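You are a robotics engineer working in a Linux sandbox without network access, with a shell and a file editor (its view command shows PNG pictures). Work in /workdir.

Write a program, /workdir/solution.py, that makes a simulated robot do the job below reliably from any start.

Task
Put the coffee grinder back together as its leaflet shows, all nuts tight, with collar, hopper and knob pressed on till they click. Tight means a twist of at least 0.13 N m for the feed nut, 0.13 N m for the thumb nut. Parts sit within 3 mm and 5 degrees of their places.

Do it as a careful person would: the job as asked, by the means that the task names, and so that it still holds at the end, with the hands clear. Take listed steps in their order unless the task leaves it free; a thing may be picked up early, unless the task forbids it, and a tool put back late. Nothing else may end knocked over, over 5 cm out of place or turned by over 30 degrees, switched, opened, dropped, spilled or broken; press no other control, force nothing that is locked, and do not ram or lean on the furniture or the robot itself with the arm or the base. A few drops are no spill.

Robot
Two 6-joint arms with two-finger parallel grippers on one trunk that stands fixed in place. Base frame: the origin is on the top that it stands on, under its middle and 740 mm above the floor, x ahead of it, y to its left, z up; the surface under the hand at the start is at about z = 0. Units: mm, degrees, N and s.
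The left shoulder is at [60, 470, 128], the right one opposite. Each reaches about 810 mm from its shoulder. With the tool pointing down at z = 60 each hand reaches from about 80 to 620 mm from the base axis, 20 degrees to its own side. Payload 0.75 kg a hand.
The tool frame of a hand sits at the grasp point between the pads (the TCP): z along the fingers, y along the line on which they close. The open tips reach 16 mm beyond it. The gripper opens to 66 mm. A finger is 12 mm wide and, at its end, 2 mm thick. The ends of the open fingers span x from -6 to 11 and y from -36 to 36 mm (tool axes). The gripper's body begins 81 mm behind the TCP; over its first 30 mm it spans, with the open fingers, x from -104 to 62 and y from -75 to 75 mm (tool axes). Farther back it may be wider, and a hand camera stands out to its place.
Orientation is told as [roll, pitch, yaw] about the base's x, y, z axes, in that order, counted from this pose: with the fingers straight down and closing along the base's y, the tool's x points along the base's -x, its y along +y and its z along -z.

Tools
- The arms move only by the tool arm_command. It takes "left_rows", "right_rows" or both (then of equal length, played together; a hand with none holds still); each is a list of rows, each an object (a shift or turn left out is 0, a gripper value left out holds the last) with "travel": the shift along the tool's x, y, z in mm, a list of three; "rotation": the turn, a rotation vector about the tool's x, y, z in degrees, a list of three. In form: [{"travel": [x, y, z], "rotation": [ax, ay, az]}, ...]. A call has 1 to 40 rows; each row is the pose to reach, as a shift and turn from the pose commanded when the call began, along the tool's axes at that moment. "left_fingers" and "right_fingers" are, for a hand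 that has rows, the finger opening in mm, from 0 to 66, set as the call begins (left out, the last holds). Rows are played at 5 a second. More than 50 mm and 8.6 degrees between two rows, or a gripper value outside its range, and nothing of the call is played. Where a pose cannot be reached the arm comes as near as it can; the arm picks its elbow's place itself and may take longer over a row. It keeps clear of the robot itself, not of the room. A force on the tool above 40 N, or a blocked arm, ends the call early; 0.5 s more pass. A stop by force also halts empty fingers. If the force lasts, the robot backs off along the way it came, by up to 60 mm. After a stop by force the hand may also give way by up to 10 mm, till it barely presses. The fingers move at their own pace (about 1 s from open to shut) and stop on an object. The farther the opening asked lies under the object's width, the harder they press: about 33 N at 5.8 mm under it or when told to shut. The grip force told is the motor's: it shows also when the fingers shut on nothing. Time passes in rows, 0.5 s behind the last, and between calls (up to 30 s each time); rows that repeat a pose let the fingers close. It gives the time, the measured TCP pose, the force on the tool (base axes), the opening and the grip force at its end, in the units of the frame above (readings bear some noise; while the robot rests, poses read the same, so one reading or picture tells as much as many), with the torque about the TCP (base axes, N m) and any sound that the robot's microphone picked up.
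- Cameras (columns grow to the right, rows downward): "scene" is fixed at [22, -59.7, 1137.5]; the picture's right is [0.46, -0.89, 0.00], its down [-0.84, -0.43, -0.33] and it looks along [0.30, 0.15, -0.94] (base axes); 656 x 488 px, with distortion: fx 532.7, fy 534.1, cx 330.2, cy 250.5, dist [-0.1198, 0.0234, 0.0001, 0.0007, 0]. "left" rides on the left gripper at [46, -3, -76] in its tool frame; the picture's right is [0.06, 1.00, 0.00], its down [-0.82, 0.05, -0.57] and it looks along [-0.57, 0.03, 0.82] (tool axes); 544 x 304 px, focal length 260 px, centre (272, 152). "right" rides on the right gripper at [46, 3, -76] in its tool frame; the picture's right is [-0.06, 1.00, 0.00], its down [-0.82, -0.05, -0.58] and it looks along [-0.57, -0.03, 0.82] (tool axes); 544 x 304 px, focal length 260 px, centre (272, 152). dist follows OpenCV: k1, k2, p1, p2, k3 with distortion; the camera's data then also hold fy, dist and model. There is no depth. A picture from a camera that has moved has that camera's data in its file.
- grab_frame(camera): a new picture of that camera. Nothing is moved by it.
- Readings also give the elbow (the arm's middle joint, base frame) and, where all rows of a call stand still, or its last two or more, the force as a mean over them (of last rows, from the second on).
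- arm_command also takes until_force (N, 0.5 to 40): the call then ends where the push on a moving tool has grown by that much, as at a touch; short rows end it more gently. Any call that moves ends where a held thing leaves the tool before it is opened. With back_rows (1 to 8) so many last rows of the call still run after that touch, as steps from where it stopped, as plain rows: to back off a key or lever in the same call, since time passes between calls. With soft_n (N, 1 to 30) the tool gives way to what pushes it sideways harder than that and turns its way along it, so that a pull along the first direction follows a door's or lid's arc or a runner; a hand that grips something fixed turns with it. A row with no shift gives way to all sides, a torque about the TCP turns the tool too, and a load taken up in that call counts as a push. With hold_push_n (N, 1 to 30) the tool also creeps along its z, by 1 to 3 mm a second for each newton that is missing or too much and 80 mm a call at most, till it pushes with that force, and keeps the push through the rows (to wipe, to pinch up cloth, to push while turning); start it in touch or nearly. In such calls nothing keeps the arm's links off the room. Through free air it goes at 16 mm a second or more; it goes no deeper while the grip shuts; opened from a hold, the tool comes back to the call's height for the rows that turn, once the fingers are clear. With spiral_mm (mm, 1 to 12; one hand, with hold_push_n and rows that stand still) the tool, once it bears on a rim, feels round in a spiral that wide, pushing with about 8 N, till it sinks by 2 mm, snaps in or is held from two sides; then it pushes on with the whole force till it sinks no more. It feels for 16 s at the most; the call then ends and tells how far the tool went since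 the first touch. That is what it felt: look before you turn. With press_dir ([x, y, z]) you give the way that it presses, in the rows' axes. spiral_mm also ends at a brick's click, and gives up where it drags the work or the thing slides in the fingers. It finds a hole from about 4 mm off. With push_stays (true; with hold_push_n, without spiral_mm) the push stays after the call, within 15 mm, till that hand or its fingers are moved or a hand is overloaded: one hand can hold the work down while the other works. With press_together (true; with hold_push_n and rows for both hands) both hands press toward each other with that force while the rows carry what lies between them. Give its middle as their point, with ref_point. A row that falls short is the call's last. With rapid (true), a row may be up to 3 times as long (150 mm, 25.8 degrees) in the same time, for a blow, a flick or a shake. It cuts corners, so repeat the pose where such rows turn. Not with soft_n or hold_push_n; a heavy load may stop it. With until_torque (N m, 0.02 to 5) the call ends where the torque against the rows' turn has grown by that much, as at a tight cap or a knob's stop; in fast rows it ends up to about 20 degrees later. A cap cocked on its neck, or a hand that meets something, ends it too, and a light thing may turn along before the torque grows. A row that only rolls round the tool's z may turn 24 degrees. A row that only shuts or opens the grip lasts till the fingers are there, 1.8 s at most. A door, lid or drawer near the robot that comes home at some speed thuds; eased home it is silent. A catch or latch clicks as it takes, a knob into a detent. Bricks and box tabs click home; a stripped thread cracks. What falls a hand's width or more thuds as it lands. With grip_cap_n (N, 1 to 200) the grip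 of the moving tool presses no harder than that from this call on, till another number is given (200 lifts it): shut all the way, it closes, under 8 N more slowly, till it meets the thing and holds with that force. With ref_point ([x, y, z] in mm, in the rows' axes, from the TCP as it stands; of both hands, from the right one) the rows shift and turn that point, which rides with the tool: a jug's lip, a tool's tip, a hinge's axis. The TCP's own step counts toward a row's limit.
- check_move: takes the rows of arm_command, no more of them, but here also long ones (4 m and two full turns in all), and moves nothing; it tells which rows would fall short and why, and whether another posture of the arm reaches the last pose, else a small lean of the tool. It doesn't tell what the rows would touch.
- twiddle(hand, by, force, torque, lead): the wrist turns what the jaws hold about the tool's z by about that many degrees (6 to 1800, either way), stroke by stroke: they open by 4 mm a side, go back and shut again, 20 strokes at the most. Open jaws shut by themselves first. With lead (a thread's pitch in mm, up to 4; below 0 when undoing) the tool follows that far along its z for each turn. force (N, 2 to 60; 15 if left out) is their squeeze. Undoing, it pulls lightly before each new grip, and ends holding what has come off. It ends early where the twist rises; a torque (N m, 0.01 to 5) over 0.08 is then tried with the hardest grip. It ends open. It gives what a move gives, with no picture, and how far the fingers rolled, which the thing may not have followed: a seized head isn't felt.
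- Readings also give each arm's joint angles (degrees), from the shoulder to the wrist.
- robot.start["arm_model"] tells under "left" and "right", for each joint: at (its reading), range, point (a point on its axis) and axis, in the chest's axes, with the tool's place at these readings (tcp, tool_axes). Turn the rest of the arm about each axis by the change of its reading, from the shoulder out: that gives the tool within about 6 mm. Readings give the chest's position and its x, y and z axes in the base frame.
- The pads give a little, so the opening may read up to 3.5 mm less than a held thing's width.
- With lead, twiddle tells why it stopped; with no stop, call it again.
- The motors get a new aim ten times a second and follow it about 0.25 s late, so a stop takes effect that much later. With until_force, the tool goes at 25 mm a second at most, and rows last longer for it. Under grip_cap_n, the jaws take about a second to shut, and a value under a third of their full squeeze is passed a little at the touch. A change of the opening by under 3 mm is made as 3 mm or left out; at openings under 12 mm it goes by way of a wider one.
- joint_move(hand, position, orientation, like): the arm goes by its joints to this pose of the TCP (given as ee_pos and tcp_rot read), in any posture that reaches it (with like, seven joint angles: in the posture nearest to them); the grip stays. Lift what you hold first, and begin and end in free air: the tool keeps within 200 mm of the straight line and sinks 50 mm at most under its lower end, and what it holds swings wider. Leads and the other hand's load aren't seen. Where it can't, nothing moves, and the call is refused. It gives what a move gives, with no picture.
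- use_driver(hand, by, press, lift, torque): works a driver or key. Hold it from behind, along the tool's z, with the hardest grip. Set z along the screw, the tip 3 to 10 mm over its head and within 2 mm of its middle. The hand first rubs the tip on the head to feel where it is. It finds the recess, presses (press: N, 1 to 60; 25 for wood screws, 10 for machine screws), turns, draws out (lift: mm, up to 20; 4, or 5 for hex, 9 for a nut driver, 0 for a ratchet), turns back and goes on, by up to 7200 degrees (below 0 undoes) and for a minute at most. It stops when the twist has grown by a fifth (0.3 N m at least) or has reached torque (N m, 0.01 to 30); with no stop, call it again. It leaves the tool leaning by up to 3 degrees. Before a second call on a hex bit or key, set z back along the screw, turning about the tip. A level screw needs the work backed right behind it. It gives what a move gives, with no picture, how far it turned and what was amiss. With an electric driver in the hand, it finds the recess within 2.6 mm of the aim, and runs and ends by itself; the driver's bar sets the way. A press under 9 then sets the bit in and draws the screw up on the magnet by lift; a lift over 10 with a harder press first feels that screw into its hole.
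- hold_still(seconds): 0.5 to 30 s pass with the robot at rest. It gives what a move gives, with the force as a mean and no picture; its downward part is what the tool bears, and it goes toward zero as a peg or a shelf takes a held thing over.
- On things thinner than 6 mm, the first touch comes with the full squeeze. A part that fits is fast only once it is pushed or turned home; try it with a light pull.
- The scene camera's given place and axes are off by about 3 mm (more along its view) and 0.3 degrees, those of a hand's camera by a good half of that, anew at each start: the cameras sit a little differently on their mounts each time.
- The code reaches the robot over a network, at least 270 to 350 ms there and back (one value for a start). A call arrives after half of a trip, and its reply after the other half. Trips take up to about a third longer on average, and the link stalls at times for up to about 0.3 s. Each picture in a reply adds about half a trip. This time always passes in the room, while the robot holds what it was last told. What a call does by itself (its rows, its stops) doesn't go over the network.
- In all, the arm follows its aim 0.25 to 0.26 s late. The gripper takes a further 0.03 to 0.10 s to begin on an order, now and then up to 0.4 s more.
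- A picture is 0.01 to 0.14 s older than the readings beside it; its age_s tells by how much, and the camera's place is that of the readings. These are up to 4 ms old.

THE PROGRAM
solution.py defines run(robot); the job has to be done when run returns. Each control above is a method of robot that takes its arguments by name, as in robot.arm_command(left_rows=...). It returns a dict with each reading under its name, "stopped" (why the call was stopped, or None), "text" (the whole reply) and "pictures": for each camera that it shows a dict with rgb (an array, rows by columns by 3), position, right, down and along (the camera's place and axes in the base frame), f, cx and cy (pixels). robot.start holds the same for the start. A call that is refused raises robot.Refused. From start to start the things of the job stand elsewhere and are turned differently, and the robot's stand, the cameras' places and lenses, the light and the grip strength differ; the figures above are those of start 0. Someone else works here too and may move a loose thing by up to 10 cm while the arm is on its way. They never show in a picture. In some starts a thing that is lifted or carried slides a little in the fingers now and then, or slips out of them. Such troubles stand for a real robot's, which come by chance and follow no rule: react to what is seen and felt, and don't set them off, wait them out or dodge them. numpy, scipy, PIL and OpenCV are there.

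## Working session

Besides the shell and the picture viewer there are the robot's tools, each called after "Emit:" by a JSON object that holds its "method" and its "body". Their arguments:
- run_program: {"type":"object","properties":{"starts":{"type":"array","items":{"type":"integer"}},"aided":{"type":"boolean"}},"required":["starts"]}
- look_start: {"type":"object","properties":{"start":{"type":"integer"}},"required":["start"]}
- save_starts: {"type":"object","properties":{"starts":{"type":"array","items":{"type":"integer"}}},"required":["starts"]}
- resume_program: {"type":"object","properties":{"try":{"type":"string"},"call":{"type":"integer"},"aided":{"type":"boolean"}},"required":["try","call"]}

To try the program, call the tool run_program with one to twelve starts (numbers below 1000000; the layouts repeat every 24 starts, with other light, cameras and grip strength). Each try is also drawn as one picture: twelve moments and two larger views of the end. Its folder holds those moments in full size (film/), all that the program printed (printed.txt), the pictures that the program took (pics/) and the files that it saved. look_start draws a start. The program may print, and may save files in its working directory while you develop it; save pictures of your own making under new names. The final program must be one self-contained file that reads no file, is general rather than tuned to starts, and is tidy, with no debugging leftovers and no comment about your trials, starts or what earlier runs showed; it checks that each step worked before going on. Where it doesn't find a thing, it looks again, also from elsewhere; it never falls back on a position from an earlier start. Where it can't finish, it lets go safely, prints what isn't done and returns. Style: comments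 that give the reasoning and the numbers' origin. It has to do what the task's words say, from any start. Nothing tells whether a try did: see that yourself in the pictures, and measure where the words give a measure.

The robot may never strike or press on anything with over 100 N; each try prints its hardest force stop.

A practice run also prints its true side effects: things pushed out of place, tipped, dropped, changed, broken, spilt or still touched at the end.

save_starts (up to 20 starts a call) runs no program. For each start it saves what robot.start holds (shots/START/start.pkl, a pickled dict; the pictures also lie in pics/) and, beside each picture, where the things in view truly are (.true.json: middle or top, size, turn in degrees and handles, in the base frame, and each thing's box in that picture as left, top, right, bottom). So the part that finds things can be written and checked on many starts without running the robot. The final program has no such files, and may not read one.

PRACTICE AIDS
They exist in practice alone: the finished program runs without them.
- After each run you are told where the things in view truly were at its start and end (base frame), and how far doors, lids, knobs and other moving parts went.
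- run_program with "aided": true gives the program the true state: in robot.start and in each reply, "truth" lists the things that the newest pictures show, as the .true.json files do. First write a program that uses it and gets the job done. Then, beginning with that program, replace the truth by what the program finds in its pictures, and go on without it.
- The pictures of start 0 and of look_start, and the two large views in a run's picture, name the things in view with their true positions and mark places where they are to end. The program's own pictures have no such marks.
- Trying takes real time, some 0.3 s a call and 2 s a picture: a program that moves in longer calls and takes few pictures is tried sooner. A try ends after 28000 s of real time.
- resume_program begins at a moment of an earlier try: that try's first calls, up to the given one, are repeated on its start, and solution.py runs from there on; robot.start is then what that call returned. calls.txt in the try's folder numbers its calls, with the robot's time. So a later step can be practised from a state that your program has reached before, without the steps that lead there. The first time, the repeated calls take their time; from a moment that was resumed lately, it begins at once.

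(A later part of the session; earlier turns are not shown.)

```bash
cd /workdir; cat src/g_find.py src/h_plan.py
```

```text
# ------------------------------------------------------------ finding things


class Thing:
    """A part somewhere in the room."""

    def __init__(self, kind, T):
        self.kind, self.shape, self.pose = kind, kind.shape, T

    @property
    def middle(self):
        return apply(self.pose, [0, 0, self.shape.height / 2])

    @property
    def tilt(self):
        return angle_between(self.pose[:3, 2], UP)

    @property
    def screen(self):
        return self.shape, self.pose

    def overlaps(self, other):
        return (np.linalg.norm((self.middle - other.middle)[:2])
                < 0.8 * (self.shape.radius + other.shape.radius))

    def cylinders(self):
        """Upright cylinders round it."""
        if self.tilt < 10:
            return self.shape.cylinders(self.pose)
        points = apply(self.pose, self.shape.rims[0])
        return [(*self.middle[:2], np.hypot(*(points - self.middle)[:, :2].T).max(),
                 points[:, 2].min(), points[:, 2].max())]


class Grinder:
    """The base with what has been put on it; the parts' poses are in its own frame."""

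    def __init__(self, T):
        self.pose, self.parts, self.shape = T, [], BASE

    @property
    def screen(self):
        return self.shape, self.pose

    def add(self, part):
        self.parts.append(part)
        x, y, z = part.pose[:3, 3]
        pieces = [(x + dx, y + dy, np.add(outline, [0, z])) for dx, dy, outline in part.shape.pieces]
        self.shape = Shape(*self.shape.pieces, *pieces, lines=BASE.lines)

    def solids(self, T=None):
        T = self.pose if T is None else T
        cylinders = [(*apply(T, [x, y, 0])[:2], *rest) for x, y, *rest in BASE_CYLINDERS]
        for part in self.parts:
            if part.kind is HOPPER:  # the fingers go into it, so its wall is a ring of posts
                x, y, z = apply(T, part.pose[:3, 3])
                cylinders += [(x, y, 28, z + 15, z + 30)] + [
                    (*(x, y) + 28.4 * level(a)[:2], 2, z + 27, z + 59.5) for a in range(0, 360, 8)]
            else:
                cylinders += part.shape.cylinders(T @ part.pose)
        return Solids(cylinders, [(T @ pose(PLATE_MIDDLE), (*PLATE_HALF, PLATE_TOP))])


def tilted(tilt, yaw):
    """A part's turn with its axis tilted by that much from upright toward the yaw."""
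    return pose(R=rot_z(np.radians(yaw)) @ rot_y(np.radians(tilt)))


def resting(kind, where, tilt=0, yaw=0.0):
    """The pose of a part on the table with its middle over a point."""
    T = tilted(tilt, yaw)
    middle = apply(T, [0, 0, kind.shape.height / 2])
    return shifted(T, [where[0] - middle[0], where[1] - middle[1],
                       -apply(T, kind.shape.rims[0])[:, 2].min()])


class TableMap:
    """The table seen from above, fused from many pictures: what sticks up or shines in one
    is outvoted by the others. It holds colours (over the table's own) and edge density."""

    CELL = 3.0

    def __init__(self, views):
        self.xs, self.ys = np.arange(-30, 700, self.CELL), np.arange(-480, 780, self.CELL)
        cells = np.stack(np.meshgrid(self.xs, self.ys, [6.0], indexing="ij"), -1)[:, :, 0]
        self.cells = cells
        layers = np.full((len(views), *cells.shape[:2], 4), np.nan, np.float32)
        for layer, view in zip(layers, views):
            uv, depth = view.project(cells)
            seen = (view.sees(uv.reshape(-1, 2), 4).reshape(depth.shape) & (depth > 50)
                    & (np.linalg.norm(cells - view.eye, axis=2) < 580))
            if seen.sum() > 50:
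                colour = sample(view.smooth, uv)[seen]
                white = np.median(colour, 0)
                busy = cv2.GaussianBlur(np.linalg.norm(view.grain, axis=2), (0, 0), 2.5)
                layer[seen] = np.column_stack([colour / white, sample(busy, uv)[seen]])
        layers.sort(axis=0)
        self.count = np.isfinite(layers[..., 0]).sum(0)

        def quantile(share):
            rank = (self.count * share).astype(int)[None, :, :, None]
            return np.nan_to_num(np.take_along_axis(layers, rank, 0)[0])

        r, g, b = np.log(quantile(0.5)[..., :3] + 0.05).transpose(2, 0, 1)
        self.bright, self.yellow, self.hue = (r + g + b) / 3, r - b, np.dstack([r - g, b - g])
        self.busy = quantile(0.3)[..., 3]

    def disc(self, radius):
        size = 2 * int(radius / self.CELL) + 1
        return cv2.getStructuringElement(cv2.MORPH_ELLIPSE, (size, size))

    def taken(self):
        """Cells with something on them: edges, and the small holes among these."""
        mask = (self.busy > 0.17).astype(np.uint8)
        _, labels, stats, _ = cv2.connectedComponentsWithStats(1 - mask, connectivity=4)
        return mask | (stats[labels, cv2.CC_STAT_AREA] * self.CELL ** 2 < 3000)

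    def blobs(self, known):
        """Middles and radii of the round lumps in what is taken, outside the known solids."""
        cells = self.cells.reshape(-1, 3)
        free = known.gaps(np.column_stack([cells, np.full(len(cells), 6.0)])) > 0
        mask = self.taken() & free.reshape(self.busy.shape)
        depth = cv2.GaussianBlur(cv2.distanceTransform(mask.astype(np.uint8), cv2.DIST_L2, 5), (0, 0), 1)
        peaks = np.argwhere((depth >= cv2.dilate(depth, self.disc(9))) & (depth > 1.2))
        found = []
        for i, j in sorted(peaks, key=lambda p: -depth[tuple(p)]):
            if all(np.linalg.norm(self.cells[i, j] - other) > 14 for other, _ in found):
                found.append((self.cells[i, j], (depth[i, j] + 0.5) * self.CELL))
        return found

    def room(self):
        """The tape's y, and what stands round the job's side of the table."""
        band = (self.xs > 200) & (self.xs < 480)
        tape = self.ys[np.convolve(np.median(self.yellow[band], 0), np.ones(6), "same").argmax()]
        # The left wall is brighter than the shadow at its foot.
        profile = np.median(self.bright[band], 0)
        wall = self.ys[((np.roll(profile, -4) - profile) * (self.ys > 480))[:-4].argmax()]
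        # The leaflets' white feet share one line.
        white = (self.bright > 0.17) & (self.yellow < 0.4) & (self.ys < wall)
        row = ((np.roll(white, -3, 0) & ~white).sum(1) * (self.xs > 400))[:-6].argmax() + 2
        feet = cv2.morphologyEx(white[row + 1:row + 5].any(0).astype(np.uint8), cv2.MORPH_CLOSE,
                                np.ones((13, 1))).ravel()
        front = self.xs[row]
        boxes = [(pose((300, wall + 100, 400)), (900, 100, 900)),
                 (pose((front + 295, 0, 400)), (100, 900, 900)),  # the back wall
                 (pose((550, tape - 370, 0)), (400, 300, 170))]  # the other job's things
        for a, b in np.flatnonzero(np.diff(np.r_[0, feet, 0])).reshape(-1, 2):
            if (b - a) * self.CELL > 75 or a == 0:
                # A leaflet is 300 mm tall and leans back by 30 degrees.
                foot = pose((front, (self.ys[a] + self.ys[b - 1]) / 2, 0), rot_y(np.radians(28)))
                boxes.append((foot @ pose((60, 0, 150)), (60, (b - a) * self.CELL / 2 + 6, 155)))
        return tape, Solids(STAND, boxes)

    def plate(self):
        """Middle and turn of the best dark oblong of the plate's size. Its border counts
        most, as the tower hides part of the rest."""
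        mask = ((self.bright < -0.4) & (self.count > 1)).astype(np.float32)
        for shoulder in SHOULDER.values():
            mask[np.linalg.norm((self.cells - shoulder)[..., :2], axis=2) < 125] = 0
        ticks = np.arange(-45, 46) * self.CELL
        flat = np.stack(np.meshgrid(ticks, ticks, indexing="ij"), -1)
        best = -np.inf, None, None
        for yaw in range(0, 180, 3):
            out = (np.abs(flat @ rot_z(np.radians(yaw))[:2, :2]) - PLATE_HALF).max(2)
            kernel = np.select([out < -15, out < 0, out < 15], [0.2, 1.0, -1.0])
            score = cv2.filter2D(mask, -1, kernel, borderType=cv2.BORDER_CONSTANT)
            best = max(best, (score.max(), self.cells.reshape(-1, 3)[score.argmax()], yaw),
                       key=lambda b: b[0])
        return best[1:]


def best_views(views, point, radius, screens, count):
    """The nearest pictures that show the place round a point."""
    ball = point + radius * np.vstack([np.eye(3)[:2], -np.eye(3)[:2], UP])
    ranked = []
    for view in views:
        uv, depth = view.project(ball)
        shows = view.sees(uv) & (depth > 40)
        for shape, T in screens:
            if shows.any():
                shows &= np.isinf(shape.hits(apply(inv(T), view.eye), apply(inv(T), ball)))
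        if shows.sum() >= 3:
            ranked.append((np.linalg.norm(view.eye - point) / shows.sum(), view))
    return [view for _, view in sorted(ranked, key=lambda r: r[0])[:count]]


def off_colour(kind, T, views):
    """How far a part's pixels are from its colour; 1 is as far as light and gleam take them."""
    colours = [np.ones((1, 3))]
    for view in views:
        uv, _ = view.project(apply(T, kind.shape.body))
        uv = uv[view.sees(uv)]
        if len(uv):
            colours.append(sample(view.smooth, uv[None])[0] / view.arm.white)
    r, g, b = np.log(np.vstack(colours) + 0.05).T
    off = np.median([r - g, b - g, (r + g + b) / 3], axis=1) - kind.colour
    return np.hypot(np.hypot(*off[:2]) / (0.04 + 0.25 * np.hypot(*kind.colour[:2])), off[2] / 0.4)


def find_base(table, views, shape):
    middle, yaw = table.plate()
    near = best_views(views, middle + 60 * UP, 70, (), 10)
    if not near:
        raise Failed("the grinder's base is not to be seen")
    poses = [upright(*middle[:2], 0, yaw + back + k) @ pose(-PLATE_MIDDLE)
             for back in (0, 180) for k in (-6, -3, 0, 3, 6)]
    T, score = search(shape, poses, near, grid(21, 3))
    if score < 0.2:
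        raise Failed("the grinder's base is not to be seen")
    return fit(shape, T, near, (5, 5, 0, 0, 0, 2))[0]


def identify(kind, point, views, screens):
    """The best pose of such a part, as it is laid out, round a point, and how well edges and
    colour suit."""
    shape, tilt = kind.shape, 90 if kind is THUMB_NUT else 0
    # The map is that of the table's level, so a tall thing's lump lies off its foot.
    shifts = grid(8 + 0.3 * shape.height, 1.5 if shape.radius < 20 else 2)
    poses = [resting(kind, point, tilt, yaw) for yaw in kind.yaws(tilt)]
    T, score = search(shape, poses, views, shifts, screens)
    return score - 0.2 * max(off_colour(kind, T, views) - 1, 0), T


def find_parts(table, lumps, views, screens):
    """Share the lumps out among the parts so that they match best in sum."""
    sites, wanted = [], [kind for kind, _ in STEPS]
    for point, radius in lumps:
        near = best_views(views, point + 5 * UP, 0.7 * radius, screens, 6)
        hues = table.hue[np.linalg.norm(table.cells - point, axis=2) < radius]
        for kind in KINDS if near else ():
            shape = kind.shape
            # Blur and shadow make a lump about 8 mm wider than its thing.
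            if abs(radius - 8 - shape.radius) < 7 + 0.25 * shape.height and (
                    shape.hue is None or (hues @ shape.hue).max() > 0.15 * shape.hue @ shape.hue):
                score, T = identify(kind, point, near, screens)
                if score > 0.25:
                    sites.append((score, Thing(kind, T)))
    # Matches that overlap are rivals for one place, that of the best of them.
    places, scores, things = [], np.zeros((len(sites) + 1, len(wanted))), {}
    for score, thing in sorted(sites, key=lambda m: -m[0]):
        row = next((i for i, other in enumerate(places) if thing.overlaps(other)), len(places))
        if row == len(places):
            places.append(thing)
        for column, kind in enumerate(wanted):
            if kind is thing.kind and score > scores[row, column]:
                scores[row, column], things[row, column] = score, thing
    return [things[pair] for pair in zip(*linear_sum_assignment(-scores)) if pair in things]


def relief(points, grinder, things):
    """How high the known things reach over these points of the table."""
    local = apply(inv(grinder.pose), points)
    high = PLATE_TOP * (np.abs(local - PLATE_MIDDLE)[:, :2] < PLATE_HALF).all(1)
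    # Beside the tower, what is over 90 mm overhangs, and things fit under it.
    top = np.where(np.hypot(*local[:, :2].T) < 53, 300, 90)
    for item in (grinder, *things):
        back = inv(item.pose)
        share = item.shape.hits(apply(back, points + np.outer(top, UP)), apply(back, points))
        high = np.maximum(high, top * (1 - np.minimum(share, 1)))
    return high


def landings(kind, ground):
    """How a part may have come to lie near the middle of a 2 mm grid of points on the ground:
    for each tilt and yaw, its pose and the places of its centre of mass.

    It is let down in thought till it touches. Other tilts than its rests count only where they
    leave it lower than the tilts next to them do: there it leans on something.
    """
    tilts = sorted(kind.rests + [tilt for tilt in range(0, 181, 10)
                                 if np.abs(np.subtract(kind.rests, tilt)).min() > 4])
    points = np.vstack([kind.shape.rims[0], kind.shape.body])
    i, j = len(ground) // 2 + np.mgrid[-8:9, -8:9].reshape(2, -1, 1)
    for yaw in range(0, 360, 15):
        poses = [tilted(tilt, yaw) @ pose(-kind.centre * UP) for tilt in tilts]
        high = []
        for T in poses:
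            corners = apply(T, points)
            di, dj = np.round(corners[:, :2].T / 2).astype(int)
            high.append((ground[i + di, j + dj, 2] - corners[:, 2]).max(1))
        for k, tilt in enumerate(tilts):
            if tilt <= kind.rests[-1] and yaw in kind.yaws(tilt):
                stays = (np.isfinite(high[k]) if tilt in kind.rests
                         else high[k] < np.minimum(high[k - 1], high[k + 1]))
                if stays.any():
                    yield tilt, poses[k], np.column_stack([ground[i, j, :2][:, 0], high[k]])[stays]


def find_fallen(kind, place, views, grinder, things):
    """The best pose of a part that has fallen within 16 mm of a place, and how well it suits."""
    shape = kind.shape
    things = [thing for thing in things if np.linalg.norm((thing.middle - place)[:2]) < 110]
    ground = np.mgrid[-72:73:2, -72:73:2, :1][..., 0].transpose(1, 2, 0) + place * [1, 1, 0]
    ground[..., 2] = relief(ground.reshape(-1, 3), grinder, things).reshape(ground.shape[:2])
    inner = ground[28:-28, 28:-28]
    views = best_views(views, inner[8, 8] + 15 * UP, 20, [grinder.screen], 5)
    if not views or shape.hue is not None and np.median(
            [sample(view.hue, view.project(inner + 5 * UP)[0]) @ shape.hue for view in views],
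            axis=0).max() < 0.3 * shape.hue @ shape.hue:
        return 0.0, None
    rough = []
    for tilt, T, centres in landings(kind, ground):
        middle = np.median(centres, 0)
        rough.append((tilt, *search(shape, [shifted(T, middle)], views, centres - middle)))
    screens, found = [item.screen for item in (grinder, *things)], []
    for tilt, T, _ in sorted(rough, key=lambda r: -r[2] - 0.05 * (r[0] in kind.rests))[:6]:
        leans = tilt not in kind.rests
        T = fit(shape, T, views, (2, 2, 2, 5, 5, 6) if leans else (2, 2, 0.5, 1, 1, 6), screens)[0]
        score = search(shape, [T], views, np.zeros((1, 3)), screens)[1]
        # A leaning part has more freedom to suit by chance.
        found.append((score - 0.08 * max(off_colour(kind, T, views) - 1, 0) - 0.04 * leans, T))
    return max(found, key=lambda f: f[0])


def refine(arms, views, base, things):
    """Better the arms' errors, and the things' poses with them, from the edges of things
    whose shapes are known and which rest on the table."""
    items = [base] + things
    own = len(ERROR_SPREAD)
    spread = np.tile(ERROR_SPREAD, len(arms))
    x = np.concatenate([arm.errors for arm in arms])
    for reach in (4, 3, 2, 1.5, 1.5):
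        slopes = []
        for nudge in 1e-3 * np.eye(own):
            set_all_errors(arms, views, x + np.tile(nudge, len(arms)))
            slopes.append([view.camera for view in views])
        set_all_errors(arms, views, x)
        # The unknowns: the errors, then each thing's shift in x and y and its turn about z.
        H = np.diag(np.r_[spread, np.full(3 * len(items), 20.0)] ** -2.0)
        g = np.r_[-x / spread ** 2, np.zeros(3 * len(items))]
        for view, nudged in zip(views, np.swapaxes(slopes, 0, 1)):
            moves = nudged @ inv(view.camera)
            first = own * arms.index(view.arm)
            for k, item in enumerate(items):
                at = item.pose[:3, 3]
                if np.linalg.norm(view.eye - at) > 480:
                    continue
                rows = edge_rows(view, item.shape, item.pose, reach, [base.screen] if k else [])
                if len(rows) < 15 or rows[:, 7].mean() < 0.4:
                    continue
                h, b, _ = normal_equations(rows[:, :6], *rows[:, 6:].T, reach, np.repeat([1.5, 0.3], 3))
                # However sharp, a picture is no surer than the arm's pose: 0.3 mm, 0.08 degrees.
                damp = np.linalg.inv(np.eye(6) / 3 + h * np.repeat([0.3, 0.08], 3) ** 2)
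                h, b = damp @ h, damp @ b
                M = np.zeros((6, len(g)))
                M[:3, first:first + own] = -(moves[:, :3] @ np.r_[at, 1] - at).T / 1e-3
                M[3:, first:first + own] = -turn_of(moves[:, :3, :3]).T / 1e-3
                M[[0, 1, 5], len(x) + 3 * k + np.arange(3)] = 1
                weight = 1 / (1 + b @ np.linalg.solve(h + 0.01 * np.eye(6), b) / 12)
                H += weight * M.T @ h @ M
                g += weight * M.T @ b
        step = np.linalg.solve(H, g)
        x = x + step[:len(x)]
        for item, (dx, dy, yaw) in zip(items, step[len(x):].reshape(-1, 3)):
            item.pose = pose(item.pose[:3, 3] + [dx, dy, 0], turn(yaw * UP) @ item.pose[:3, :3])
    set_all_errors(arms, views, x)

# ------------------------------------------------------------------ planning

GRIP = np.array([3.7, 0.0, 13.0])  # the middle of the pads, 3 mm from their tips
NUT_GRIP = np.array([0.0, 0.0, 13.0])  # a nut has to lie on the axis that the wrist turns round
TIPS = np.array([3.7, 0.0, 16.5])
LEANS = (0, 12, -12, 24, -24, 36, -36, 45, 54)
ROOMY = 10.0  # more room than this round the hand is of no further use


def merit(arm, poses, solids, width, enough=ROOMY):
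    """How well the hand suits in all these poses, or -inf where it doesn't fit at all.

    Room counts up to enough; a stretched elbow or a joint near its end counts against it.
    """
    worst = np.inf
    for T in poses:
        q = arm.solve(T)
        if q is None:
            return -np.inf
        # The bigger balls stand for parts whose shape is known less well.
        balls = arm.balls(q, width, NO_LOAD) * [1, 1, 1, 1.3]
        gap = solids.gaps(balls).min()
        if gap < 0 or (balls[:, 2] - balls[:, 3]).min() < 0.3:
            return -np.inf
        cramped = np.maximum(15 - np.degrees(np.minimum(q - LOWEST, HIGHEST - q)), 0).sum()
        twisted = np.degrees(abs(q[3]) + 0.3 * abs(q[5]))
        worst = min(worst, min(gap, enough) - 0.2 * cramped - 0.02 * twisted)
    return worst


class Grasp:
    """A way to take a thing: the hand's yaw and lean, and the point on the thing's axis."""

    def __init__(self, thing, yaw, lean, height, width):
        self.thing, self.yaw, self.lean, self.height, self.width = thing, yaw, lean, height, width
        self.first_yaw = heading(thing.pose[:3, 2])
        self.opening = min(66.0, width + 16)

    @property
    def tool(self):
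        """The hand's pose; it follows the thing as that is measured anew."""
        thing, yaw = self.thing, self.yaw
        if 20 < thing.tilt < 160:
            yaw += wrap(heading(thing.pose[:3, 2]) - self.first_yaw, 180)
        R = tool_axes(yaw, self.lean)
        on_axis = thing.kind in NUTS and thing.tilt < 20 and not self.lean
        return pose(apply(thing.pose, [0, 0, self.height]) - R @ (NUT_GRIP if on_axis else GRIP), R)

    @property
    def hold(self):
        """The thing's pose in the hand."""
        return inv(self.tool) @ self.thing.pose

    def backed(self, by=None):
        """The hand drawn back along its fingers; by default to where it takes its last look."""
        return self.tool @ pose((0, 0, -(by or 40 + self.thing.shape.height - self.height)))

    @property
    def way(self):
        return [self.tool, self.backed(20), self.backed()]


def grasps(arm, thing, solids):
    """The ways in which the arm can take a loose thing, the best first."""
    kind, shape = thing.kind, thing.shape
    if thing.tilt < 20:
        ways = [(yaw, kind.grip_height, kind.grip_width) for yaw in range(0, 360, 15)]
    else:
        along = heading(thing.pose[:3, 2])
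        ways = ([(along + k, kind.grip_height, kind.grip_width) for k in (0, 180)]
                + [(along + k, shape.height / 2, shape.height) for k in (90, 270)])
    found = []
    for (yaw, height, width), lean in itertools.product(ways, LEANS):
        grasp = Grasp(thing, yaw, lean, height, width)
        poses = grasp.way
        grasp.merit = merit(arm, poses, solids, grasp.opening)
        if grasp.merit == -np.inf and arm.solve(poses[0]) is not None:
            grasp.opening = min(66.0, width + 7)
            grasp.merit = merit(arm, poses, solids, grasp.opening) - 6
        if grasp.merit > -np.inf:
            grasp.merit -= 0.1 * abs(lean)
            found.append(grasp)
    return sorted(found, key=lambda g: -g.merit)


def best_seating(arm, kind, grinder, seat, solids, hold, width):
    """The merit of a hold for putting a part in its seat, and the hand's pose there."""
    best = -np.inf, None
    for spin in range(0, 360, 10 if kind.round else 120):
        tool = grinder.pose @ seat @ upright(0, 0, 0, spin) @ inv(hold)
        good = merit(arm, way_in(kind, grinder, tool), solids, min(66, width + 4))
        best = max(best, (good, tool), key=lambda b: b[0])
    # A leaning hand aims less well, and beyond 24 degrees its camera looks over the seat.
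    lean = np.degrees(np.arcsin(-hold[0, 2]))
    return best[0] - 0.1 * abs(lean) - 0.2 * max(lean - 24, 0), best[1]


def rests(arms, kind, spots, tilt, solids):
    """Poses of a part on these spots, tilted by that much, each after its bonus, the best first.

    A part that is laid on its side is to be stood up next, by a quarter turn of a hand that
    has taken it leaning back, so there has to be room for that hand.
    """
    found = []
    for (spot, bonus), yaw in itertools.product(spots, range(0, 360, 20)):
        goal = resting(kind, spot, tilt, yaw)
        if tilt % 180:
            grasp = Grasp(Thing(kind, goal), yaw, -24, kind.grip_height, kind.grip_width)
            bonus += max(merit(arm, grasp.way, solids, grasp.opening) - ROOMY - 5 * k
                         for k, arm in enumerate(arms))
        found.append((bonus, goal))
    return sorted(found, key=lambda f: -f[0])


def best_rest(arm, goals, solids, hold, width):
    """The merit and the pose of the best of these ways to set a held part down."""
    best = -np.inf, None
    for bonus, goal in goals:
        if bonus + ROOMY > best[0]:
            tool = goal @ inv(hold)
            good = merit(arm, [tool, shifted(tool, 30 * UP)], solids, min(66, width + 10))
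            best = max(best, (good + bonus, goal), key=lambda b: b[0])
    return best


def best_pair(options, rate):
    """The grasp that suits best together with what is to follow; rate tells that from a hold.

    Returns the sum of both merits, the grasp and what rate gave.
    """
    best, known = (-np.inf, None, None), {}
    for grasp in options:
        hold = grasp.hold
        # A round thing is held alike whenever its axis lies alike in the hand.
        key = tuple(np.round(hold[:3, 2 if grasp.thing.kind.round else slice(3)].ravel(), 1))
        if key not in known and grasp.merit + ROOMY > best[0]:
            known[key] = rate(hold, grasp.width)
            best = max(best, (grasp.merit + known[key][0], grasp, known[key][1]), key=lambda b: b[0])
    return best


def shadow(poses, width):
    """The room that the hand takes in these poses, as far as loose things reach up."""
    balls = np.vstack([moved(T, hand_balls(width)) for T in poses])
    return Solids([(x, y, r, z - r - 10, 200) for x, y, z, r in balls if z - r < 90])


def aligned(goal, hold, tool, round_part=True):
    """A goal pose of a held part, spun about its own axis so that the hand is turned as in
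    that pose of the tool. A part with three ears may be spun by thirds only."""
    M = goal[:3, :3].T @ tool[:3, :3] @ hold[:3, :3]
    spin = np.degrees(np.arctan2(M[1, 0] - M[0, 1], M[0, 0] + M[1, 1]))
    return goal @ upright(0, 0, 0, spin if round_part else spin - wrap(spin, 120))


def way_out(kind, tool):
    """The shift that takes the opened hand clear of a part in its seat."""
    return -45 * tool[:3, 2] if kind in (SPOUT, CUP) else 45 * UP


def way_in(kind, grinder, tool):
    """The hand's poses on a part's way to its seat, and on its own way out."""
    if kind is CUP:  # the spout hangs over its place
        shifts = [11 * UP + 50 * grinder.pose[:3, 0], 11 * UP, 0 * UP]
    else:
        # The collar and the hopper come in over the thumb nuts.
        first = {BURR: 29, HOLDER: 34, COLLAR: 36, HOPPER: 27}.get(kind, kind.entry + 11)
        shifts = np.outer([first, first / 2, kind.rest if kind is BURR else 0], UP)
    if kind in (SPOUT, CUP):
        shifts = [*shifts, way_out(kind, tool)]
    return [shifted(tool, by) for by in shifts]
```

```bash
cd /workdir; sed -n 1,330p src/i_job.py
```

```text
# ------------------------------------------------------------------- the job

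# Where the hands look from, and their turn and lean there: five ways at each station show
# the whole table and bring out every joint's error.
STATIONS = {"left": ((250, 440), (430, 300), (180, 240), (290, 100)),
            "right": ((280, -280), (400, -170), (190, -150))}
GLANCES = ((-120, 5), (-65, -15), (-10, 10), (45, -12), (100, 12))
PARKS = {"left": pose((250, 410, 310), tool_axes(0)), "right": pose((250, -470, 310), tool_axes(0))}
# Till the room has been seen: everything under 200 mm, and the nearest that walls may be.
UNSEEN = Solids(STAND, [(pose((300, 0, 100)), (300, 700, 100)),
                        (pose((300, 675, 400)), (900, 100, 900)),
                        (pose((810, 0, 400)), (100, 900, 900))])


# With the hand upright over a stud, the elbow is nearly straight at 525 mm from the shoulder.
EASY_REACH = 512
# Where a part is aimed, try after try: the holes have a millimetre or so of play.
ASIDE = [0 * UP] * 2 + [1.4 * level(a) for a in (0, 120, 240)] + [
    2.4 * level(a) for a in (60, 180, 300, 0, 120, 240)]


def farthest_stud(base):
    return np.linalg.norm(apply(base, [(*stud, 0) for stud in STUDS])[:, :2]
                          - SHOULDER["left"][:2], axis=1).max()


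class Lost(Failed):
    """A part isn't where it was thought to be."""


class Job:
    def __init__(self, robot):
        self.arms = [Arm(robot, side) for side in ("left", "right")]
        self.left, self.right = self.arms
        self.room, self.grinder, self.loose, self.rounds = UNSEEN, None, [], 0
        self.unchecked = []  # the part that has been brought to its seat, till that is seen

    def solids(self, without=None):
        around = self.room + Solids([c for thing in self.loose if thing is not without
                                     for c in thing.cylinders()])
        return around + self.grinder.solids() if self.grinder else around

    def park(self, arm):
        if np.linalg.norm(arm.tool[:3, 3] - PARKS[arm.side][:3, 3]) > 40:
            arm.travel(PARKS[arm.side], self.solids(), 66)

    def use(self, arm):
        """Only one arm at a time works over the table."""
        for other in self.arms:
            if other is not arm:
                self.park(other)

    # ---- looking

    def survey(self):
        """Pictures of the whole table; each round takes them from a little elsewhere."""
        views, solids = [], self.solids()
        aside = min(self.rounds, 1) * 25 * level(137 * self.rounds)
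        self.rounds += 1
        for arm, mirror in ((self.right, 1), (self.left, -1)):
            self.use(arm)
            for k, station in enumerate(STATIONS[arm.side]):
                outward = heading(station - SHOULDER[arm.side][:2]) + 0.7 * aside[0]
                for turned, lean in GLANCES[::1 if k % 2 else -1]:
                    for height in (270, 310):
                        T = pose(aside + (*station, height), tool_axes(outward + mirror * turned, lean))
                        q = arm.solve(T)
                        if q is not None and arm.gap(q, solids, 66) > 15:
                            arm.travel(T, solids, 66)
                            views.append(arm.look())
                            break
        return views

    def missing(self):
        """The kinds of the parts that are neither in the grinder nor known on the table."""
        wanted = [kind for kind, _ in STEPS]
        for thing in self.grinder.parts + self.unchecked + self.loose:
            wanted.remove(thing.kind)
        return wanted

    def find(self, table, views, fallen):
        """Look for the missing parts among the lumps that nothing known accounts for."""
        lumps = [(point, radius) for point, radius in table.blobs(self.solids())
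                 if radius < 70 and point[1] > self.tape - 60]
        self.loose += find_parts(table, lumps, self.missing(), self.loose, views,
                                 [self.grinder.screen], fallen)

    def begin(self):
        views = self.survey()
        for arm in self.arms:
            own = [view for view in views if view.arm is arm]
            seat_camera(arm, own)
            arm.white = np.median([np.median(view.rgb[view.free > 0], 0) for view in own], 0)
        calibrate(self.arms, views)
        table = TableMap(views)
        self.tape, self.room = table.room()
        self.grinder = Grinder(find_base(table, views, BASE))
        self.find(table, views, False)
        refine(self.arms, views, self.grinder, self.loose)

    def look_again(self):
        """Survey the table anew, for what has been moved or has fallen."""
        views = self.survey()
        table, screens = TableMap(views), [self.grinder.screen]
        self.grinder.pose = find_base(table, views, self.grinder.shape)
        for thing in list(self.loose):
            near = best_views(views, thing.middle, thing.shape.radius, screens, 6)
            score = near and search(thing.shape, [thing.pose], near, grid(3, 1), screens)[1]
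            if near and (score < 0.3 or off_colour(thing.kind, thing.pose, near) > 2.5):
                note("gone", thing.kind.name, score)
                self.loose.remove(thing)
        count = len(self.loose)  # dev
        self.find(table, views, True)
        note("found", [(t.kind.name, t.middle, round(t.tilt)) for t in self.loose[count:]])

    def locate(self, thing, view, reach=6):
        """Measure a loose thing anew in a close picture."""
        screens = [self.grinder.screen] + [
            other.screen for other in self.loose
            if other is not thing and np.linalg.norm(other.middle - thing.middle) < 120]
        poses = [thing.pose]
        if thing.tilt > 20 or not thing.kind.round:
            yaws = [-10, -5, 0, 5, 10] + ([170, 180, 190] if thing.tilt > 20 else [])
            poses = [pose(thing.middle, turn(yaw * UP)) @ shifted(thing.pose, -thing.middle)
                     for yaw in yaws]
        T, score = search(thing.shape, poses, [view], grid(reach, 1), screens)
        T, share, _ = fit(thing.shape, T, [view], (2, 2, 0.3, 0, 0, 4), screens)
        note("locate", thing.kind.name, score, share, T[:3, 3] - thing.pose[:3, 3],
             off_colour(thing.kind, T, [view]), view=view, items=[(thing.shape, T)])
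        if min(score, share) < 0.25:
            raise Lost(f"the {thing.kind.name} is not where it was")
        thing.pose = T

    def locate_grinder(self, views, screens=(), reach=14, swing=9):
        """Measure the grinder anew. It is taken to have been pushed aside, by up to that reach
        and swing, only where the pictures agree clearly better with that."""
        grinder = self.grinder
        if sum(len(outline_in(view, *grinder.screen, screens)[0]) for view in views) < 40:
            return  # too little of it is in view to tell anything
        middle = grinder.pose @ pose(PLATE_MIDDLE)
        T, score = search(grinder.shape, [grinder.pose], views, grid(5, 1), screens)
        pushed = search(grinder.shape, [middle @ upright(0, 0, 0, yaw) @ pose(-PLATE_MIDDLE)
                                        for yaw in np.linspace(-swing, swing, 13)],
                        views, grid(reach, reach / 9), screens)
        if pushed[1] > max(score + 0.1, 0.38):
            T, score = pushed
        T, share, error = fit(grinder.shape, T, views, (2, 2, 0.5, 0, 0, 1), screens)
        note("grinder", score, share, T[:3, 3] - grinder.pose[:3, 3],
             wrap(heading(T[:, 0]) - heading(grinder.pose[:, 0])), error[[0, 1, 2, 5]], pushed[1],
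             view=views[0], items=[(grinder.shape, T)] + list(screens), screens=screens)
        if score < 0.25:
            raise Lost("the grinder is not where it was")
        grinder.pose = T

    def views_of(self, arm, point, count):
        """Pictures of a place at the grinder, from several sides."""
        solids, views, back = self.solids(), [], inv(self.grinder.pose)
        self.use(arm)
        outward = heading(point - SHOULDER[arm.side])
        for lean, turned in itertools.product((0, 15, -20, 30, 45), (0, 50, -50, 100, -100)):
            T = arm.aim(point, 200, tool_axes(outward + turned, lean))
            q, eye = arm.solve(T), apply(T, arm.mount[:3, 3])
            hidden = self.grinder.shape.hits(apply(back, eye), apply(back, [point]))[0] < 0.9
            if len(views) < count and q is not None and not hidden and arm.gap(q, solids, 66) > 15:
                arm.travel(T, solids, 66)
                views.append(arm.look())
        if not views:
            raise Lost("the hand can't get a look at the grinder")
        return views

    def measure_hold(self, arm, view, loose=False):
        """Measure where a part sits in the hand. Tells whether it is to be seen there.

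        The pads keep it in their middle plane. Just taken, it still stands on the table and
        can only be a little aside. Once it hangs loose it may slide along the pads, mostly
        down, and swing or spin between them; one camera can't tell a small slide from a shift
        aside, so the first measure holds till another agrees clearly better.
        """
        kind, now, across = arm.held.kind, view.tool @ arm.hold, view.tool[:3, 1]
        axes = np.column_stack([np.cross(across, UP), across, UP])
        if loose:
            pivot = apply(view.tool, GRIP)
            turns = np.array(list(itertools.product(
                range(-21, 22, 3), [0] if kind.round else range(-12, 13, 3))))
            shifts = np.array(list(itertools.product(np.arange(-5, 5.1, 0.5), [0], range(-12, 7))))
            costs = (np.abs(turns) @ [0.004, 0.003])[:, None] + np.abs(shifts) @ [0.03, 0, 0.006]
            T, score = search(kind.shape, [
                pose(pivot, turn(swing * across)) @ shifted(now, -pivot) @ upright(0, 0, 0, spin)
                for swing, spin in turns], [view], shifts @ axes.T, (), costs + 0.08 * (costs > 0))
            if np.allclose(T, now):
                note("held", kind.name, score, arm.width, view=view, items=[(kind.shape, T)])
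                return score > 0.17
        else:
            T, _ = search(kind.shape, [now], [view], np.outer(np.arange(-3, 3.1, 0.5), axes[:, 0]))
        spread = (1, 0.5, 1.5, 1, 3, 1.5) if loose else (1.5, 0.5, 0.5, 0.7, 0.7, 1.5)
        T, share, _ = fit(kind.shape, T, [view], spread, axes=axes)
        score = search(kind.shape, [T], [view], np.zeros((1, 3)))[1]
        note("hold", kind.name, score, share, (inv(view.tool) @ T - arm.hold)[:3, 3],
             turn_of((inv(view.tool) @ T)[:3, :3] @ arm.hold[:3, :3].T), arm.width, "SLID" * loose, view=view, items=[(kind.shape, T)])
        if score > 0.2:
            arm.carry(arm.held, inv(view.tool) @ T)
        return score > 0.2

    def shows(self, kind, seat, views):
        """Whether the pictures show such a part in its seat, or resting just over it."""
        grinder = self.grinder
        self.locate_grinder(views, [(kind.shape, grinder.pose @ seat)])
        poses = [grinder.pose @ shifted(seat, z * UP) for z in np.linspace(-1, kind.rest + 2, 4)]
        T, score = search(kind.shape, poses, views, grid(2, 0.5), [grinder.screen])
        T, share, _ = fit(kind.shape, T, views, (1, 1, 1, 1, 1, 1), [grinder.screen])
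        note("inspect", kind.name, score, share, off_colour(kind, T, views), (inv(grinder.pose) @ T - seat)[:3, 3],
             angle_between(T[:3, 2], UP), view=views[0], items=[(kind.shape, T)], screens=[grinder.screen])
        # Some empty seats have edges just where the part's would be, but not its colour.
        return score - 0.04 * max(off_colour(kind, T, views) - 1, 0) > 0.26 and share > 0.39

    # ---- taking and setting down

    def take(self, arm, grasp):
        """Pick a loose thing up."""
        thing = grasp.thing
        self.use(arm)
        arm.travel(grasp.backed(), self.solids(), grasp.opening)
        self.locate(thing, arm.look())
        arm.line(grasp.backed(12))
        arm.settle(grasp.backed(12), GRIP, 1.5, 3.0, 2.0, 2)
        arm.line(grasp.tool, pace=0.3)
        arm.settle(grasp.tool, GRIP, 1.0, 0.9, 2.0, 3)
        arm.fingers(0)
        note("shut", arm.width, grasp.width, inv(grasp.tool)[:3] @ arm.tool[:, 3])
        if not -4 < arm.width - grasp.width < 2.5:
            self.let_go(arm, grasp.opening, grasp.backed()[:3, 3] - arm.tool[:3, 3])
            raise Lost(f"the fingers did not close on the {thing.kind.name}")
        hold = inv(arm.tool) @ thing.pose
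        hold[1, 3] -= apply(hold, [0, 0, grasp.height])[1]
        self.loose.remove(thing)
        arm.carry(thing, hold)
        if not self.measure_hold(arm, arm.look()):
            raise Lost(f"the {thing.kind.name} is not to be seen in the hand")
        arm.line(shifted(arm.tool, 30 * UP), pace=0.4)

    def lower(self, arm, tool, entry=0.0, beyond=5.0):
        """Lower the hand toward a pose till it is there or rests on something. Returns the
        height that is left.

        A millimetre of lead makes 0.8 N. The lead is short till the part is past the rim at
        that entry height: a harder push there would swing it round in the fingers.
        """
        left, resting_for = (arm.tool - tool)[2, 3], 0
        while resting_for < 2 and left > 0.5 - beyond:
            arm.sink(min(6 if left > entry - 3.5 else 11, left + beyond))
            before, left = left, (arm.tool - tool)[2, 3]
            note("lower", (arm.tool - tool)[:3, 3], arm.force)
            # On a rim the hand still creeps on, by a millimetre or so for each push.
            resting_for = resting_for + 1 if before - left < 1.4 else 0
            if resting_for and left < 1.5:
                break
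        return left

    def let_go(self, arm, opening, way_out):
        arm.relax()
        arm.fingers(opening)
        arm.carry(None)
        arm.line(shifted(arm.tool, way_out), pace=0.4)

    def spots(self, arm, taker, thing, solids):
        """Bare places that both this arm and the taker reach well, the best first."""
        points = np.array([(x, y, 15, 0) for x in range(90, 480, 10) for y in range(-200, 560, 10)])
        room = np.minimum(solids.gaps(points), solids.gaps(points + [0, 0, thing.shape.height, 0]))
        room -= thing.shape.radius
        own, far = (np.linalg.norm(points[:, :2] - SHOULDER[each.side][:2], axis=1)
                    for each in (arm, taker))
        good = (np.minimum(room, 70) - 0.25 * np.maximum(own - 470, 0) - 0.4 * np.maximum(far - 470, 0)
                - 0.5 * np.maximum(260 - far, 0)
                - 0.3 * np.maximum(180 - np.linalg.norm(points[:, :2], axis=1), 0)  # the pole
                - 0.03 * np.linalg.norm(points[:, :2] - thing.middle[:2], axis=1))
        found = []
        for k in np.argsort(-good):
            if room[k] > 20 and far[k] < 545 and all(
                    np.linalg.norm(points[k, :2] - other) > 45 for other, _ in found):
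                found.append((points[k, :2], 0.1 * (good[k] - 70)))
                if len(found) == 12:
                    break
        return found

    def set_down(self, arm, goal):
        """Put what the hand holds on the table."""
        thing = arm.held
        arm.travel(shifted(goal @ inv(arm.hold), 25 * UP), self.solids())
        self.measure_hold(arm, arm.look(), loose=True)
        tool = aligned(goal, arm.hold, arm.tool) @ inv(arm.hold)
        arm.line(shifted(tool, 6 * UP), pace=0.4)
        arm.settle(shifted(tool, 6 * UP), GRIP, 2.0, 3.0, 1.5, 2)
        self.lower(arm, tool, beyond=2.5)
        thing.pose = shifted(goal, (arm.tool - tool)[:3, 3] * [1, 1, 0])
        self.let_go(arm, min(66, arm.width + 11), -45 * arm.tool[:3, 2])
        self.loose.append(thing)

    def in_the_way(self, swept, but=None):
        return [thing for thing in self.loose if thing is not but
                and swept.gaps(moved(thing.pose, load_of(thing.shape, np.eye(4)))).min() < 8]

    def stage(self, thing, taker, keep_clear=Solids(), patience=2):
        """One move toward having a thing stand where the taker can take it from above.

        Where no hand can stand it up at once, it is laid where that will be easy; where no
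        hand gets at it, a neighbour is moved away.
        """
        solids = self.solids(thing)
        for tilt in (0, 90) if thing.tilt > 20 else (0,):
            plans = []
            for arm in self.arms:
                spots = self.spots(arm, taker, thing, solids + keep_clear)
                rate = functools.partial(
                    best_rest, arm, rests(self.arms, thing.kind, spots, tilt, solids), solids)
                plans.append((*best_pair(grasps(arm, thing, solids), rate), arm))
            good, grasp, goal, arm = max(plans, key=lambda p: p[0])
            if grasp:
                note("stage", thing.kind.name, arm.side, good, grasp.yaw, grasp.lean, grasp.width, goal[:3, 3], tilt)
                self.take(arm, grasp)
                return self.set_down(arm, goal)
        options = []
        for arm in self.arms if patience else ():
            for grasp in grasps(arm, thing, self.room + self.grinder.solids()):
                swept = shadow(grasp.way, grasp.opening)
                blocking = self.in_the_way(swept, thing)
                if blocking:
                    options.append((grasp.merit - 6 * len(blocking), blocking[0], swept))
        if not options:
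            raise Failed(f"no hand can bring the {thing.kind.name} nearer")
```

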